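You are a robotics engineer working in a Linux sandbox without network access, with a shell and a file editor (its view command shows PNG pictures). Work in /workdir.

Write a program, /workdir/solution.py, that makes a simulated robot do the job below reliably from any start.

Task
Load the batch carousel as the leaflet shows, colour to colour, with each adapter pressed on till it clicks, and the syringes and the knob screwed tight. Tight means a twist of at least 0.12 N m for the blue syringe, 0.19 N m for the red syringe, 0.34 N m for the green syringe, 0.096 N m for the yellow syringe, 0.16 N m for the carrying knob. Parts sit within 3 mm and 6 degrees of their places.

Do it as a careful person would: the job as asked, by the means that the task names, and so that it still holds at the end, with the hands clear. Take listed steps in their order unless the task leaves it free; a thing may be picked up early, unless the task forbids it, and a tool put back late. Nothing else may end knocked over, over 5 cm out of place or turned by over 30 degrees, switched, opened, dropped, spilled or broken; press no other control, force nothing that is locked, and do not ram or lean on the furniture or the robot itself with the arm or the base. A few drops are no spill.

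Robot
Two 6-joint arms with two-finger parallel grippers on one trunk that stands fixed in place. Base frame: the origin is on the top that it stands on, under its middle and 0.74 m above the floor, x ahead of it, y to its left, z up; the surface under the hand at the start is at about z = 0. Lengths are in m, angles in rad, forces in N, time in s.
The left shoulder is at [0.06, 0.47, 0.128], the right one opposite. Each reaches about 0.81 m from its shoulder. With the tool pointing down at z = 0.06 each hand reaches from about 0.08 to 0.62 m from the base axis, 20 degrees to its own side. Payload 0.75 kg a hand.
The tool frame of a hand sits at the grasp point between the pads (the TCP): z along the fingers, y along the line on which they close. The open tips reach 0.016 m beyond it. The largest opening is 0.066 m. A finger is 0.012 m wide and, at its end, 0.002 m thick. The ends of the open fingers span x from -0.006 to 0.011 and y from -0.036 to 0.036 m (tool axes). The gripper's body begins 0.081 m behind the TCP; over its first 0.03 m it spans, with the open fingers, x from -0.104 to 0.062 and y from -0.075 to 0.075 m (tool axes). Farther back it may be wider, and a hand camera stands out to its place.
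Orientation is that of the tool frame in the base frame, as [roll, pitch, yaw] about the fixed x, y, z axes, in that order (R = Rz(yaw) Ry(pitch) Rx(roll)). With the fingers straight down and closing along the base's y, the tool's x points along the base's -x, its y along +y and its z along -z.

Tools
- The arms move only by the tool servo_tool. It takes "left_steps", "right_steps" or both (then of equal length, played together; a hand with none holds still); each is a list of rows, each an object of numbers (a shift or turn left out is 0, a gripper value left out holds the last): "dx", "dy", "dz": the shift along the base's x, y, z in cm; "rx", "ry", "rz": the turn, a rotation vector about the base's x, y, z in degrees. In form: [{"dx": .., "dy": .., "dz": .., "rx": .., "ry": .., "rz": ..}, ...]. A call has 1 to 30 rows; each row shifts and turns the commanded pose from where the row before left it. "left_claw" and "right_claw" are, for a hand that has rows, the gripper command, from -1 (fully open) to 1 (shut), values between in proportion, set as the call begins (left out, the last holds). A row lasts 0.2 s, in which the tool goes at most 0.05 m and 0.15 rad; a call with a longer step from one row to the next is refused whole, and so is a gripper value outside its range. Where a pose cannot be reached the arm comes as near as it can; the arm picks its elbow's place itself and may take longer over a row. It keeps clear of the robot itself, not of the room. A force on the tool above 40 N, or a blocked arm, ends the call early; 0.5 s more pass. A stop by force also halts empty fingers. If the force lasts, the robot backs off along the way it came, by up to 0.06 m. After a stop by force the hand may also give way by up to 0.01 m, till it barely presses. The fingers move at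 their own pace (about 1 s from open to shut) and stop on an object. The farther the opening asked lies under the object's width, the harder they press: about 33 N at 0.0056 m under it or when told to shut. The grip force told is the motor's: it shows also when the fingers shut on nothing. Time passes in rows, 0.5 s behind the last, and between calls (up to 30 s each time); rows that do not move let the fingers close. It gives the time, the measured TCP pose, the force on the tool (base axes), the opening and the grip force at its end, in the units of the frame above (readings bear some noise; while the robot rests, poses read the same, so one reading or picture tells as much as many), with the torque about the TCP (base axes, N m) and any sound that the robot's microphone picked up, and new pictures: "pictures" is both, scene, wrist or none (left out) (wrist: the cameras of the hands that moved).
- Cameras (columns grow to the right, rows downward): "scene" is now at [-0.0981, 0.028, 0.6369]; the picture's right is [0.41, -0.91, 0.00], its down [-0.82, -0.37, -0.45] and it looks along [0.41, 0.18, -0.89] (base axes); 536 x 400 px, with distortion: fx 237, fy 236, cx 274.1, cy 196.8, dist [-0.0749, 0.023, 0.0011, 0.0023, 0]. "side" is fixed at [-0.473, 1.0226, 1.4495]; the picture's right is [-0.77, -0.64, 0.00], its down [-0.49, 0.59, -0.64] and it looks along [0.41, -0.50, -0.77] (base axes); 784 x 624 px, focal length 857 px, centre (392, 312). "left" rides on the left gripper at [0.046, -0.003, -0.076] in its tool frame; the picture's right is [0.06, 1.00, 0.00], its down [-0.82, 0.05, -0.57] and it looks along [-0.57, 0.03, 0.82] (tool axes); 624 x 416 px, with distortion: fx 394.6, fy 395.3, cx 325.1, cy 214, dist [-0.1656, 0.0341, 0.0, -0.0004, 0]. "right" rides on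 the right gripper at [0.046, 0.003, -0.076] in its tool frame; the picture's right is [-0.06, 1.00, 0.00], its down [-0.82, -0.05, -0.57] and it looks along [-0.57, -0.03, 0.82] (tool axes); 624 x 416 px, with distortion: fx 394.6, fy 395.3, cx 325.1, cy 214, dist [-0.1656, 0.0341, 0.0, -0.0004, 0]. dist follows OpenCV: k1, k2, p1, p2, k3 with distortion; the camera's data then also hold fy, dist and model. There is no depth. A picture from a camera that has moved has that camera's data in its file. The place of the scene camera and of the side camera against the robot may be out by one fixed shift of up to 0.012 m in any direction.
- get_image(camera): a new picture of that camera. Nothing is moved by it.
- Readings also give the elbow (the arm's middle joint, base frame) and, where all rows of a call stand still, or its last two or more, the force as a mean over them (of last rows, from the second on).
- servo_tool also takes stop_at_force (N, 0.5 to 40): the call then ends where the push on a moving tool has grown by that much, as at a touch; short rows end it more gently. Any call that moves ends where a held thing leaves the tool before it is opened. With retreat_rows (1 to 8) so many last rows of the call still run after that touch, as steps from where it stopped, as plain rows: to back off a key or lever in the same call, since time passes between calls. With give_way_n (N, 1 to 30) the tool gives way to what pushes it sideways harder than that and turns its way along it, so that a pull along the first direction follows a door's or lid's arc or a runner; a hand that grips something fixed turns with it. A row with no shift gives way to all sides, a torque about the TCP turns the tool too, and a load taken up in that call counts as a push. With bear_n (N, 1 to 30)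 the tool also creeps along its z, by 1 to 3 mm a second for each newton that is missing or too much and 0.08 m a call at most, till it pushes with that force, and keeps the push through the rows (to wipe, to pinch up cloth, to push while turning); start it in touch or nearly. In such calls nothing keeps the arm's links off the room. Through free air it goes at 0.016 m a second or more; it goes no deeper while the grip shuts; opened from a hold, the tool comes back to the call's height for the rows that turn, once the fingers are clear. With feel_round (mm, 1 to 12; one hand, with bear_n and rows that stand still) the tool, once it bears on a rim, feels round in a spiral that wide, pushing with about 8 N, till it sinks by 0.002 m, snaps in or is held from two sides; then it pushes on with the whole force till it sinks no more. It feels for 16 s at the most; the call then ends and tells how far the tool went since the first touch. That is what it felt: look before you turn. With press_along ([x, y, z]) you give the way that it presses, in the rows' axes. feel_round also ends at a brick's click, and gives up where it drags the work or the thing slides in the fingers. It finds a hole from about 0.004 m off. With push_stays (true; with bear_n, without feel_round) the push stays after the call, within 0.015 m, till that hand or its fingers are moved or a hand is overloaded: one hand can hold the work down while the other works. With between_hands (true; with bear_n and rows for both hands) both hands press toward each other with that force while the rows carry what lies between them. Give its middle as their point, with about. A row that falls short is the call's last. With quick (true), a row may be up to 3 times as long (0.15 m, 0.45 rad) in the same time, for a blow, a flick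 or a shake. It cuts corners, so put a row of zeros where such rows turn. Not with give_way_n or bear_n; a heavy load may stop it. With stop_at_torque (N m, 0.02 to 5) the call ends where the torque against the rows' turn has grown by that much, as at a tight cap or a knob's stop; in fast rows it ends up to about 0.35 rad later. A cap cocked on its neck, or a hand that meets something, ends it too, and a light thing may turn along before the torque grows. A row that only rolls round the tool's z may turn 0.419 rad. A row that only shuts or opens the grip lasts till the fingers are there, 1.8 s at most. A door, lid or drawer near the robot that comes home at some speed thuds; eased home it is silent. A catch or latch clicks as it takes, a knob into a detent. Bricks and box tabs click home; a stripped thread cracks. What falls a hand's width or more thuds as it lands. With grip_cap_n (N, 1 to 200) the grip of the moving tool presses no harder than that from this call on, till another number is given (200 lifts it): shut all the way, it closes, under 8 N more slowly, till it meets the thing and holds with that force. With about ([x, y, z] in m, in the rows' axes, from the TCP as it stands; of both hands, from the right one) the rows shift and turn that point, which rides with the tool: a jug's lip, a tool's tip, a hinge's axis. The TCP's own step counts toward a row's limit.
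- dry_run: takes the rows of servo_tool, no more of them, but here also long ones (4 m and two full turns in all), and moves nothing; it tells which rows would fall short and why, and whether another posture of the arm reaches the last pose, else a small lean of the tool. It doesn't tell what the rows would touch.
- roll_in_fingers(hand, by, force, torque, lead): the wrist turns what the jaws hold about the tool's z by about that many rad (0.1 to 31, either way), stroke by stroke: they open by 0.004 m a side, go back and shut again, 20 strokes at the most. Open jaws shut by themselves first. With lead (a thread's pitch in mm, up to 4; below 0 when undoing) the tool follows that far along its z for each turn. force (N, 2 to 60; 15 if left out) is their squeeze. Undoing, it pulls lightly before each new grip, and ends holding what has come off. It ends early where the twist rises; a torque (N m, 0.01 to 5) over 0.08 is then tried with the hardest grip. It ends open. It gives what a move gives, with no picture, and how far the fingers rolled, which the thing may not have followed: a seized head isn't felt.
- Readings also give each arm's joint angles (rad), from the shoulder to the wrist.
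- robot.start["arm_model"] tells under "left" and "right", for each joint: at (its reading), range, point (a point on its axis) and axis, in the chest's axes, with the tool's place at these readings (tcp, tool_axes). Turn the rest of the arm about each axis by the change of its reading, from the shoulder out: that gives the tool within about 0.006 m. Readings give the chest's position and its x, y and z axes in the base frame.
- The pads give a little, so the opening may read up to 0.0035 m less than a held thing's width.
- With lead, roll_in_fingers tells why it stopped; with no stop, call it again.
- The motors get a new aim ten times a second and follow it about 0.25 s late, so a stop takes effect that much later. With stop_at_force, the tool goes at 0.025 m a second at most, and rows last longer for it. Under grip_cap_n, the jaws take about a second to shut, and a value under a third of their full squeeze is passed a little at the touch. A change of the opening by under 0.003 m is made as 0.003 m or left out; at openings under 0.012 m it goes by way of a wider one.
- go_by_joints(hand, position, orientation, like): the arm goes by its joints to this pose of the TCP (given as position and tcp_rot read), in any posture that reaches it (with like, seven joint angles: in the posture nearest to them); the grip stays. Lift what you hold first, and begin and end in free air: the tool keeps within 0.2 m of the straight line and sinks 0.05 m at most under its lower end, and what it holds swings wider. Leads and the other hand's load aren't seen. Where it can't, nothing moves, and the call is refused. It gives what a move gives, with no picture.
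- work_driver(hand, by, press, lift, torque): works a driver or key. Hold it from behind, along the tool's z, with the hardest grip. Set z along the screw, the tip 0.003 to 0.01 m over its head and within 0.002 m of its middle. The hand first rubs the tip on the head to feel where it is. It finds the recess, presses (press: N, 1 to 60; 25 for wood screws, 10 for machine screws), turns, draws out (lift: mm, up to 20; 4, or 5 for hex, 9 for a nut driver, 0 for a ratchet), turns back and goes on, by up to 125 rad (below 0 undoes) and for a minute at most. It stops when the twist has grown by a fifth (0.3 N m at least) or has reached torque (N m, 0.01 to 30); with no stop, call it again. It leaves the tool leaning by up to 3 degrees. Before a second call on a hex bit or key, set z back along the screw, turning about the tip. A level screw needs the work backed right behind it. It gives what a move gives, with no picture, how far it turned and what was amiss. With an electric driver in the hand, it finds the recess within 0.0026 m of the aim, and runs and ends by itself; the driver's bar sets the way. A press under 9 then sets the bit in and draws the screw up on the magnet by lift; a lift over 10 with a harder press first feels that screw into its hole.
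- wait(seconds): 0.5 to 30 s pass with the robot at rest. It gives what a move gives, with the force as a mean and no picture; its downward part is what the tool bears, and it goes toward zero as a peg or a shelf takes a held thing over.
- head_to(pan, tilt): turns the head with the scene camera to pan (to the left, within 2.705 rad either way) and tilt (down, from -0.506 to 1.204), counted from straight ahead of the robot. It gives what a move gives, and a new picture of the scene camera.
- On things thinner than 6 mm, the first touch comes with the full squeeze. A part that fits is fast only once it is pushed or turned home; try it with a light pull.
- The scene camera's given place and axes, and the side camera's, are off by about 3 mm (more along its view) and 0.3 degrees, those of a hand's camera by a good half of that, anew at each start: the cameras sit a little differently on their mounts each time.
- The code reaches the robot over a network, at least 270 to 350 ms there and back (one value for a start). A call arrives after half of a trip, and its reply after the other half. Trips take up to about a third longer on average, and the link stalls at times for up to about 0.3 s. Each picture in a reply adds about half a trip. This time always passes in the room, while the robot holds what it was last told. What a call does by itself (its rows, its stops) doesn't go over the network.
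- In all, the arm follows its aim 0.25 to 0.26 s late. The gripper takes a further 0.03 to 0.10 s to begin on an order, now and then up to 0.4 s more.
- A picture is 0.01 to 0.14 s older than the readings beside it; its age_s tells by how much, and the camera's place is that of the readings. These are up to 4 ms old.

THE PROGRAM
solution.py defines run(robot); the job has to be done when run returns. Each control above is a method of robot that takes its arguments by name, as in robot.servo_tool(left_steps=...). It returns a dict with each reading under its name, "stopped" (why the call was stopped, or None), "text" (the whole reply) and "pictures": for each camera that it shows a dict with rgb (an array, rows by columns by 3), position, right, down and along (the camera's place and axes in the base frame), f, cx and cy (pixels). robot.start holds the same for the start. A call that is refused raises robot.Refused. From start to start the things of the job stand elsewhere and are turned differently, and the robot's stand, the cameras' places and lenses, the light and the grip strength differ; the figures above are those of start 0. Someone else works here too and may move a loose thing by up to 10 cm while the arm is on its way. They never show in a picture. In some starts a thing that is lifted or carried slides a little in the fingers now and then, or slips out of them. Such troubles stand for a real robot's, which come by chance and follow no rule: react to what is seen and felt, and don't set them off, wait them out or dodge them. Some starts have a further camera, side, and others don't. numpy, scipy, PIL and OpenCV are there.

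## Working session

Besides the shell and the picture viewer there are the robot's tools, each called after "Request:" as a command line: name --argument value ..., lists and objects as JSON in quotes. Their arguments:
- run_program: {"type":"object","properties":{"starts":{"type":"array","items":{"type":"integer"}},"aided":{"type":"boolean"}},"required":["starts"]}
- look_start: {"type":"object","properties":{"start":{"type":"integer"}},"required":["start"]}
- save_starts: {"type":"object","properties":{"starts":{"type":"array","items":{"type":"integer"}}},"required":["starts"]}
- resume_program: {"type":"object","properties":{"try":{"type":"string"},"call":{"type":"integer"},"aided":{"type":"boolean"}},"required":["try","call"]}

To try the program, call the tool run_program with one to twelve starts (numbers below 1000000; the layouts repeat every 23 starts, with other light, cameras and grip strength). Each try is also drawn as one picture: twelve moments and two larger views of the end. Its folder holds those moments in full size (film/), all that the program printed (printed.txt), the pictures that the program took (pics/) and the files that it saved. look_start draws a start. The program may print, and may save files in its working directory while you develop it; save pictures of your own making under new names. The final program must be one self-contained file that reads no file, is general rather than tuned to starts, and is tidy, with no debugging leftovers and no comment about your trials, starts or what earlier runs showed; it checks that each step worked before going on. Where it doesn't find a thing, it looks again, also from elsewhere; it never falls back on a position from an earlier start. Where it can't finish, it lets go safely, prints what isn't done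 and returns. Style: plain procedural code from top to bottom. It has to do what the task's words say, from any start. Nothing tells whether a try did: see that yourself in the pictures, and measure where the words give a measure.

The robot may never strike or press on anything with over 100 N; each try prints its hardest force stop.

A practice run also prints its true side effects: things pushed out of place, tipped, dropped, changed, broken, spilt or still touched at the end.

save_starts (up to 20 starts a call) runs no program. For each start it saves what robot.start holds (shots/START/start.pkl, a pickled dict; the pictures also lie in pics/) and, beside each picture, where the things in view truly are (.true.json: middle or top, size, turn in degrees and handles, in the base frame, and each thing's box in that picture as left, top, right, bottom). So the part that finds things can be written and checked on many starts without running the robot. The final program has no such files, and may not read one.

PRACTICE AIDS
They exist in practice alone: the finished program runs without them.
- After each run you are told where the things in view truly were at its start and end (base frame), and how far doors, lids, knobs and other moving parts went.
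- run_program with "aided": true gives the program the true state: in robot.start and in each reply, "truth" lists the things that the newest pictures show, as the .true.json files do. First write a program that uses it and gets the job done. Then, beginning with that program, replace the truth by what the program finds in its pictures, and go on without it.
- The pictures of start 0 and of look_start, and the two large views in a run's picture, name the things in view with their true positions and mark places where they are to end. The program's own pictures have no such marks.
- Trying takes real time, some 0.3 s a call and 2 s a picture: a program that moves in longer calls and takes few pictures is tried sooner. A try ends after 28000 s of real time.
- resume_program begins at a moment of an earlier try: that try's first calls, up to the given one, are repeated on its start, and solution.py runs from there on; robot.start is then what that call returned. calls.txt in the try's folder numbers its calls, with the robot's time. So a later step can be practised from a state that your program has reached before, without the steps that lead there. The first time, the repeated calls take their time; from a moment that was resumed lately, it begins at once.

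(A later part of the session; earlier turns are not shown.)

View /workdir/v/g.png

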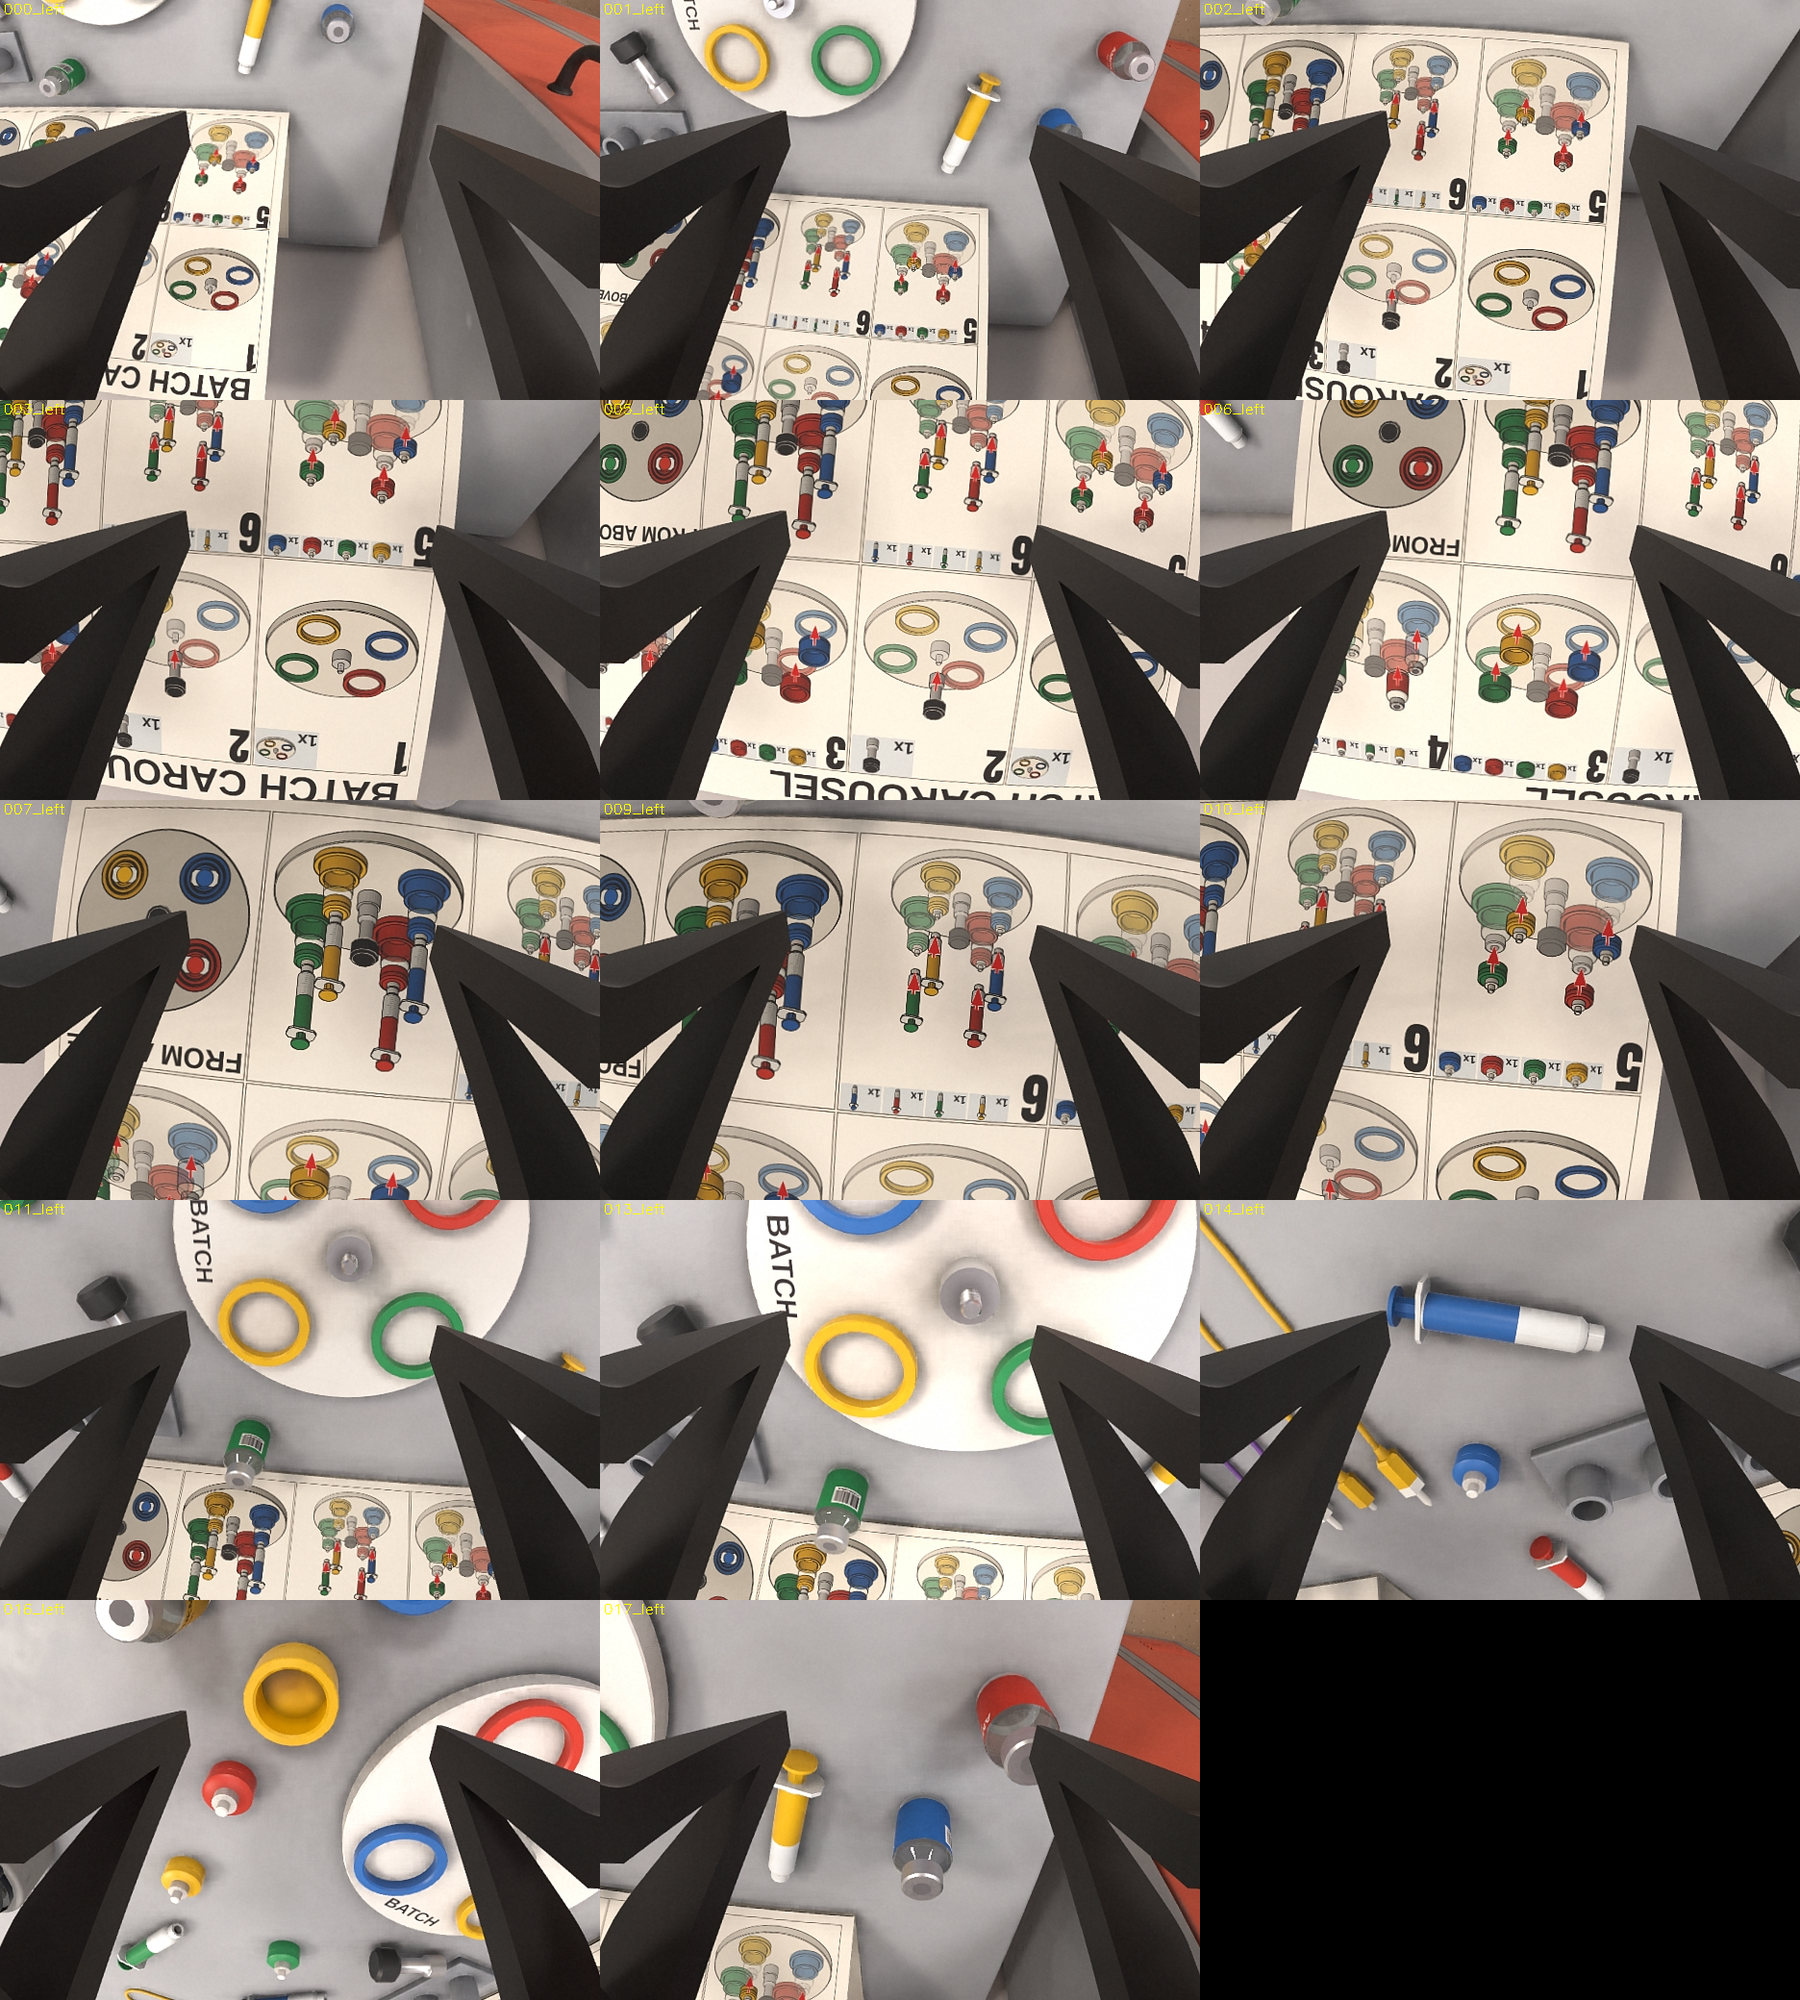

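View /workdir/runs/003_start7/pics/000_side.png

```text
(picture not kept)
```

```bash
cd /workdir; python3 - <<'E'
import cv2,numpy as np
def c(f,x0,y0,x1,y1,s,rot=False):
    i=cv2.imread('runs/004_start2/pics/'+f)[y0:y1,x0:x1]
    i=cv2.resize(i,None,fx=s,fy=s,interpolation=cv2.INTER_CUBIC)
    return i[::-1,::-1] if rot else i
a=c('007_left.png',260,20,500,300,3.5,True); b=c('010_left.png',250,10,490,290,3.5,True)
cv2.imwrite('v/a.png',np.hstack([a,b]))
a=c('014_left.png',170,50,450,330,3); b=c('013_left.png',190,50,470,330,3)
d=c('016_left.png',100,20,380,300,3); e=c('017_left.png',160,60,440,340,3)
cv2.imwrite('v/b.png',np.vstack([np.hstack([a,b]),np.hstack([d,e])]))
E
```

```text
(no output)
```

View /workdir/v/a.png

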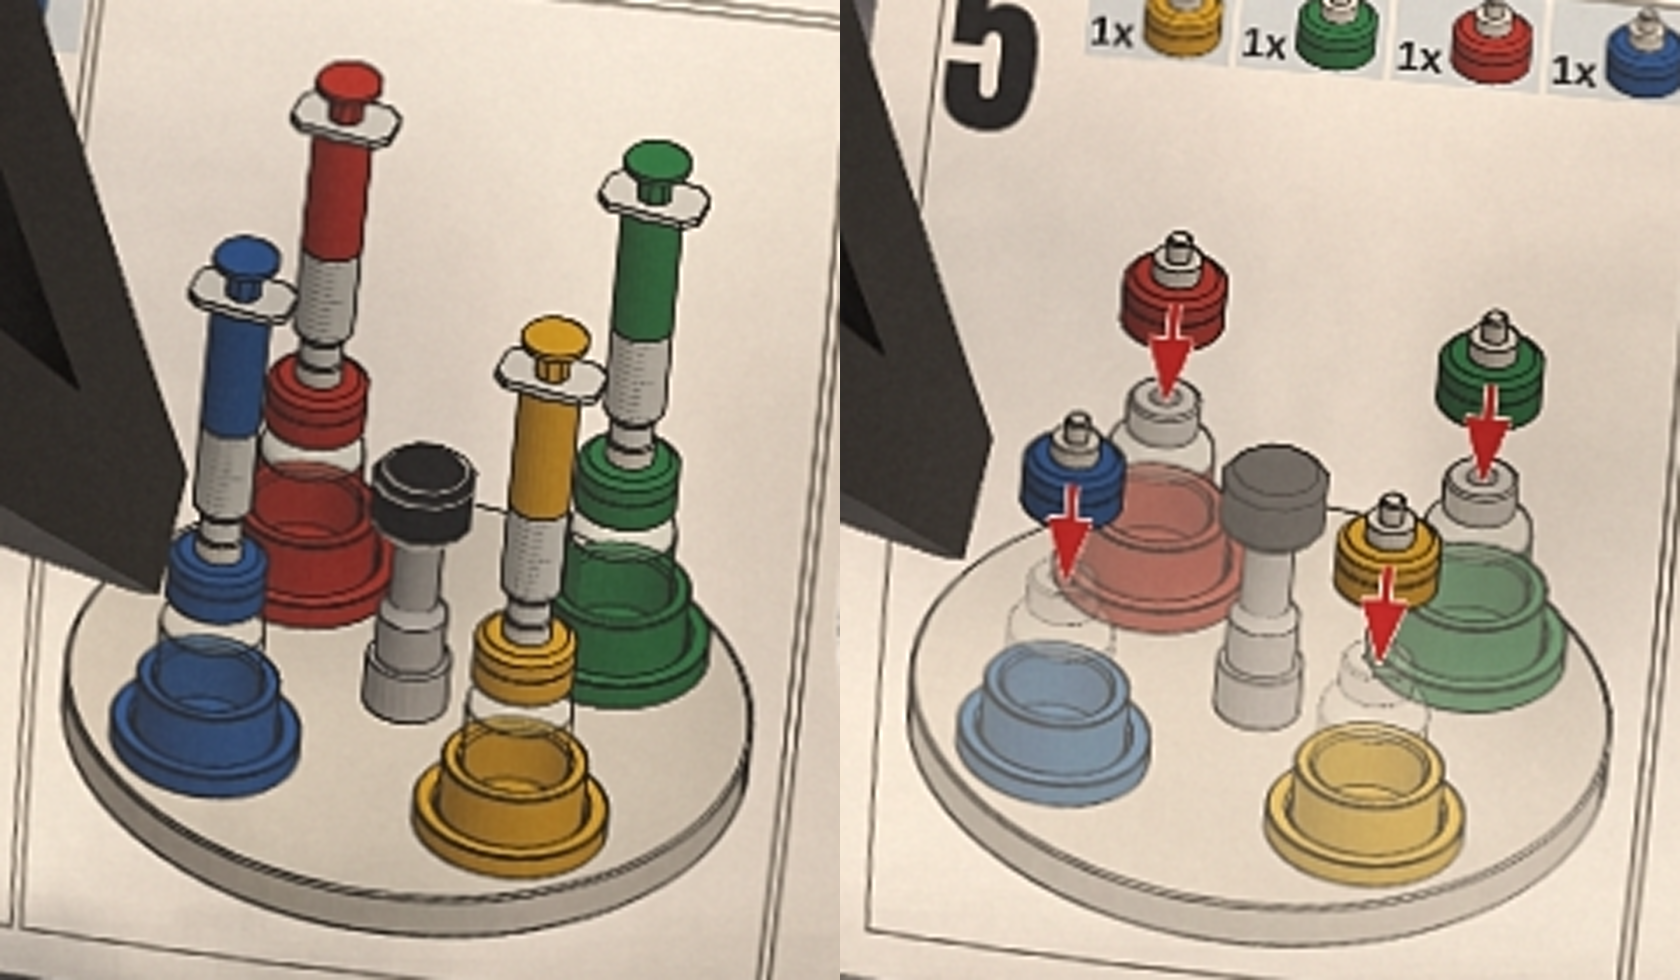

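View /workdir/v/b.png

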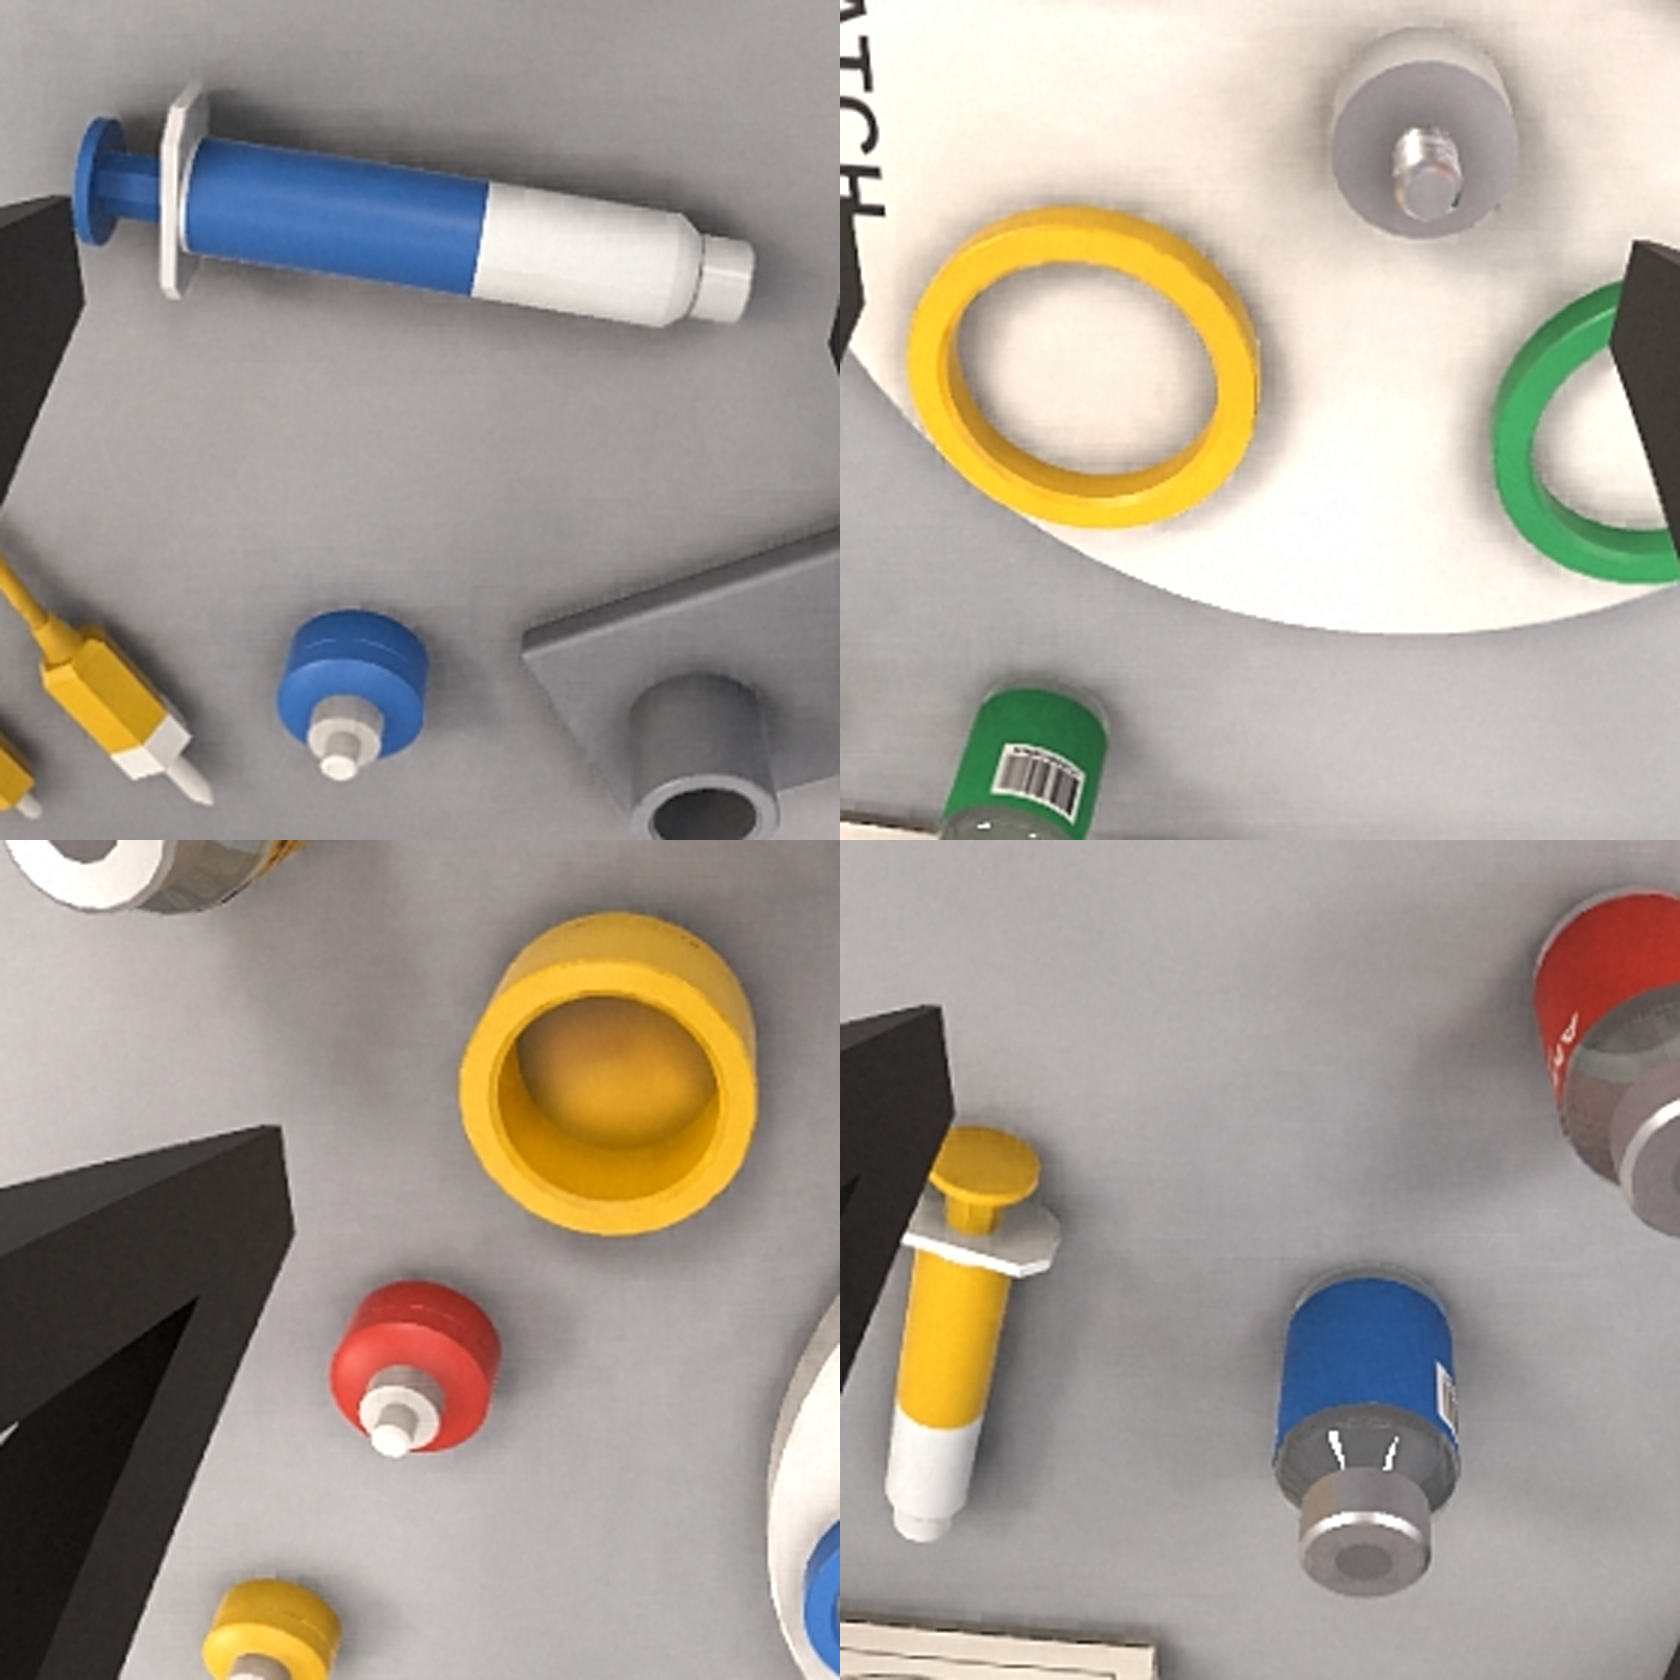

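View /workdir/runs/004_start2/film.png

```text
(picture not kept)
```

```bash
cd /workdir; cat > dev/xbase.py <<'E'
import numpy as np, pickle, os, time
from scipy.spatial.transform import Rotation as Ro
LOG=[]
def pose(r,h): return np.array(r[h+'_position']), Ro.from_euler('xyz',r[h+'_tcp_rot']).as_matrix()
def ori(yaw,pitch=0,roll=0):
    return (Ro.from_euler('z',yaw,degrees=True)*Ro.from_euler('y',-pitch,degrees=True)*Ro.from_euler('x',roll,degrees=True)).as_matrix()@np.diag([-1.,1,-1])
def row(d,w=(0,0,0)):
    return dict(zip(['dx','dy','dz','rx','ry','rz'],[float(x) for x in list(np.array(d)*100)+list(np.degrees(w))]))
class X: pass
S=X()
def call(name,tag='',**k):
    r=getattr(S.robot,name)(**k)
    LOG.append((name,tag,k,r)); 
    if 'left_position' in r: S.r=r
    return r
def go(h,p,R,pic='wrist',tag='',**k):
    p0,R0=pose(S.r,h)
    d=np.array(p)-p0; w=Ro.from_matrix(R@R0.T).as_rotvec()
    n=min(28,int(max(np.linalg.norm(d)/0.03,np.linalg.norm(w)/0.1))+1)
    return call('servo_tool',tag,**{h+'_steps':[row(d/n,w/n)]*n+[{}]*2},pictures=pic,**k)
def step(h,d,w=(0,0,0),n=1,z=0,pic='none',tag='',**k):
    return call('servo_tool',tag,**{h+'_steps':[row(np.array(d)/n,np.array(w)/n)]*n+[{}]*z},pictures=pic,**k)
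def save():
    pickle.dump(LOG,open('log.pkl','wb'))
E
cat dev/xbase.py > solution.py; cat >> solution.py <<'E'
def run(robot):
    S.robot=robot; S.r=robot.start; LOG.append(('start','',{},robot.start))
    print(os.getcwd(),os.cpu_count())
    t0=time.time()
    c=np.array([0.291,0.214,0])
    go('left',c+[0.02,0,0.16],ori(-30),tag='a')
    for i in range(3): step('left',[0,0,0],tag='zero')
    call('wait','wait',seconds=2)
    for ax in range(3):
        for sg in (1,-1):
            for i in range(8):
                d=np.zeros(3); d[ax]=sg*0.001
                step('left',d,tag=f'ax{ax}',pic='wrist' if i%2 else 'none')
    for ax in range(3):
        for sg in (1,-1):
            for i in range(4):
                d=np.zeros(3); d[ax]=sg*np.radians(1)
                step('left',[0,0,0],d,tag=f'rot{ax}',pic='wrist' if i%2 else 'none')
    for yaw in (-120,-75,-30,15,60,105):
        for z,pitch in ((0.11,0),(0.2,0)):
            go('left',c+[0,0,z]+Ro.from_euler('z',yaw,degrees=True).apply([-0.02-(z-0.11)*0.3,0,0]),ori(yaw,pitch),tag='view')
    for yaw in (60,-30,-120):
        for pitch in (-25,25):
            go('left',c+[0,0,0.10]+Ro.from_euler('z',yaw,degrees=True).apply([-0.05 if pitch>0 else 0.03,0,0]),ori(yaw,pitch),tag='view')
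    go('left',c+[0,0,0.2],ori(-30),tag='g')
    for cl in (-0.5,0,0.25,0.5,0.75,1):
        step('left',[0,0,0],n=5,left_claw=cl,pic='both',tag='claw')
    print(time.time()-t0)
    save()
E
```

```text
(no output)
```

Request:
run_program --starts '[2,25]' --aided true

```text
start 2: the program ran to its end; ended at 158 s after 102 calls; force stops 0; side effects: none; picture: runs/005_start2/film.png
truly, at the start (base frame, m): batch carousel middle [0.291, 0.214, 0.024], turned 0.0 degrees; blue vial cup middle [0.144, 0.292, 0.012], turned 76.0 degrees; blue vial middle [0.385, 0.446, 0.029], turned 59.0 degrees; red vial cup middle [0.208, 0.436, 0.012], turned 79.0 degrees; red vial middle [0.313, 0.481, 0.029], turned 42.0 degrees; green vial cup middle [0.157, 0.367, 0.012], turned 147.0 degrees; green vial middle [0.443, 0.152, 0.029], turned 117.0 degrees; yellow vial cup middle [0.137, 0.216, 0.012], turned -172.0 degrees; yellow vial middle [0.07, 0.227, 0.029], turned 56.0 degrees; blue vial adapter middle [0.39, -0.144, 0.015], turned 98.0 degrees; blue syringe middle [0.31, -0.085, 0.009], turned -36.0 degrees; red vial adapter middle [0.138, 0.146, 0.015], turned 116.0 degrees; red syringe middle [0.53, -0.135, 0.009], turned -81.0 degrees; green vial adapter middle [0.257, 0.005, 0.015], turned 168.0 degrees; green syringe middle [0.153, -0.063, 0.009], turned -14.0 degrees; yellow vial adapter middle [0.144, 0.054, 0.015], turned -111.0 degrees
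truly, at the end (base frame, m): batch carousel middle [0.291, 0.214, 0.024], turned 0.0 degrees; blue vial cup middle [0.144, 0.292, 0.012], turned 76.0 degrees; blue vial middle [0.385, 0.446, 0.029], turned 59.0 degrees; red vial cup middle [0.208, 0.436, 0.012], turned 79.0 degrees; red vial middle [0.313, 0.481, 0.029], turned 42.0 degrees; green vial cup middle [0.157, 0.367, 0.012], turned 147.0 degrees; green vial middle [0.443, 0.152, 0.029], turned 117.0 degrees; yellow vial cup middle [0.137, 0.216, 0.012], turned -172.0 degrees; yellow vial middle [0.07, 0.227, 0.029], turned 56.0 degrees; blue vial adapter middle [0.39, -0.144, 0.015], turned 98.0 degrees; blue syringe middle [0.31, -0.085, 0.009], turned -36.0 degrees; red vial adapter middle [0.138, 0.146, 0.015], turned 116.0 degrees; red syringe middle [0.53, -0.135, 0.009], turned -81.0 degrees; green vial adapter middle [0.257, 0.005, 0.015], turned 168.0 degrees; green syringe middle [0.153, -0.063, 0.009], turned -14.0 degrees; yellow vial adapter middle [0.144, 0.054, 0.015], turned -111.0 degrees
/workdir/runs/005_start2 2
190.92676401138306

start 25: the program ran to its end; ended at 163 s after 102 calls; force stops 0; side effects: none; picture: runs/005_start25/film.png
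truly, at the start (base frame, m): batch carousel middle [0.291, 0.214, 0.024], turned 0.0 degrees; blue vial cup middle [0.144, 0.292, 0.012], turned 76.0 degrees; blue vial middle [0.385, 0.446, 0.029], turned 59.0 degrees; red vial cup middle [0.208, 0.436, 0.012], turned 79.0 degrees; red vial middle [0.313, 0.481, 0.029], turned 42.0 degrees; green vial cup middle [0.157, 0.367, 0.012], turned 147.0 degrees; green vial middle [0.443, 0.152, 0.029], turned 117.0 degrees; yellow vial cup middle [0.137, 0.216, 0.012], turned -172.0 degrees; yellow vial middle [0.07, 0.227, 0.029], turned 56.0 degrees; blue vial adapter middle [0.39, -0.144, 0.015], turned 98.0 degrees; blue syringe middle [0.31, -0.085, 0.009], turned -36.0 degrees; red vial adapter middle [0.138, 0.146, 0.015], turned 116.0 degrees; red syringe middle [0.53, -0.135, 0.009], turned -81.0 degrees; green vial adapter middle [0.257, 0.005, 0.015], turned 168.0 degrees; green syringe middle [0.153, -0.063, 0.009], turned -14.0 degrees; yellow vial adapter middle [0.144, 0.054, 0.015], turned -111.0 degrees
truly, at the end (base frame, m): batch carousel middle [0.291, 0.214, 0.024], turned 0.0 degrees; blue vial cup middle [0.144, 0.292, 0.012], turned 76.0 degrees; blue vial middle [0.385, 0.446, 0.029], turned 59.0 degrees; red vial cup middle [0.208, 0.436, 0.012], turned 79.0 degrees; red vial middle [0.313, 0.481, 0.029], turned 42.0 degrees; green vial cup middle [0.157, 0.367, 0.012], turned 147.0 degrees; green vial middle [0.443, 0.152, 0.029], turned 117.0 degrees; yellow vial cup middle [0.137, 0.216, 0.012], turned -172.0 degrees; yellow vial middle [0.07, 0.227, 0.029], turned 56.0 degrees; blue vial adapter middle [0.39, -0.144, 0.015], turned 98.0 degrees; blue syringe middle [0.31, -0.085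, 0.009], turned -36.0 degrees; red vial adapter middle [0.138, 0.146, 0.015], turned 116.0 degrees; red syringe middle [0.53, -0.135, 0.009], turned -81.0 degrees; green vial adapter middle [0.257, 0.005, 0.015], turned 168.0 degrees; green syringe middle [0.153, -0.063, 0.009], turned -14.0 degrees; yellow vial adapter middle [0.144, 0.054, 0.015], turned -111.0 degrees
/workdir/runs/005_start25 2
195.28496980667114
```

```bash
cd /workdir; ls runs runs/*/; df -h . | tail -1
```

```text
runs:
003_start7
004_start2
005_start2
005_start25

runs/003_start7/:
pics

runs/004_start2/:
calls.txt
film
film.png
pics
printed.txt
solution.py

runs/005_start2/:
calls.txt
film
film.png
log.pkl
pics
printed.txt
solution.py

runs/005_start25/:
calls.txt
film
film.png
log.pkl
pics
printed.txt
solution.py
/dev/vda        252G  1.7G   80G   3% /
```

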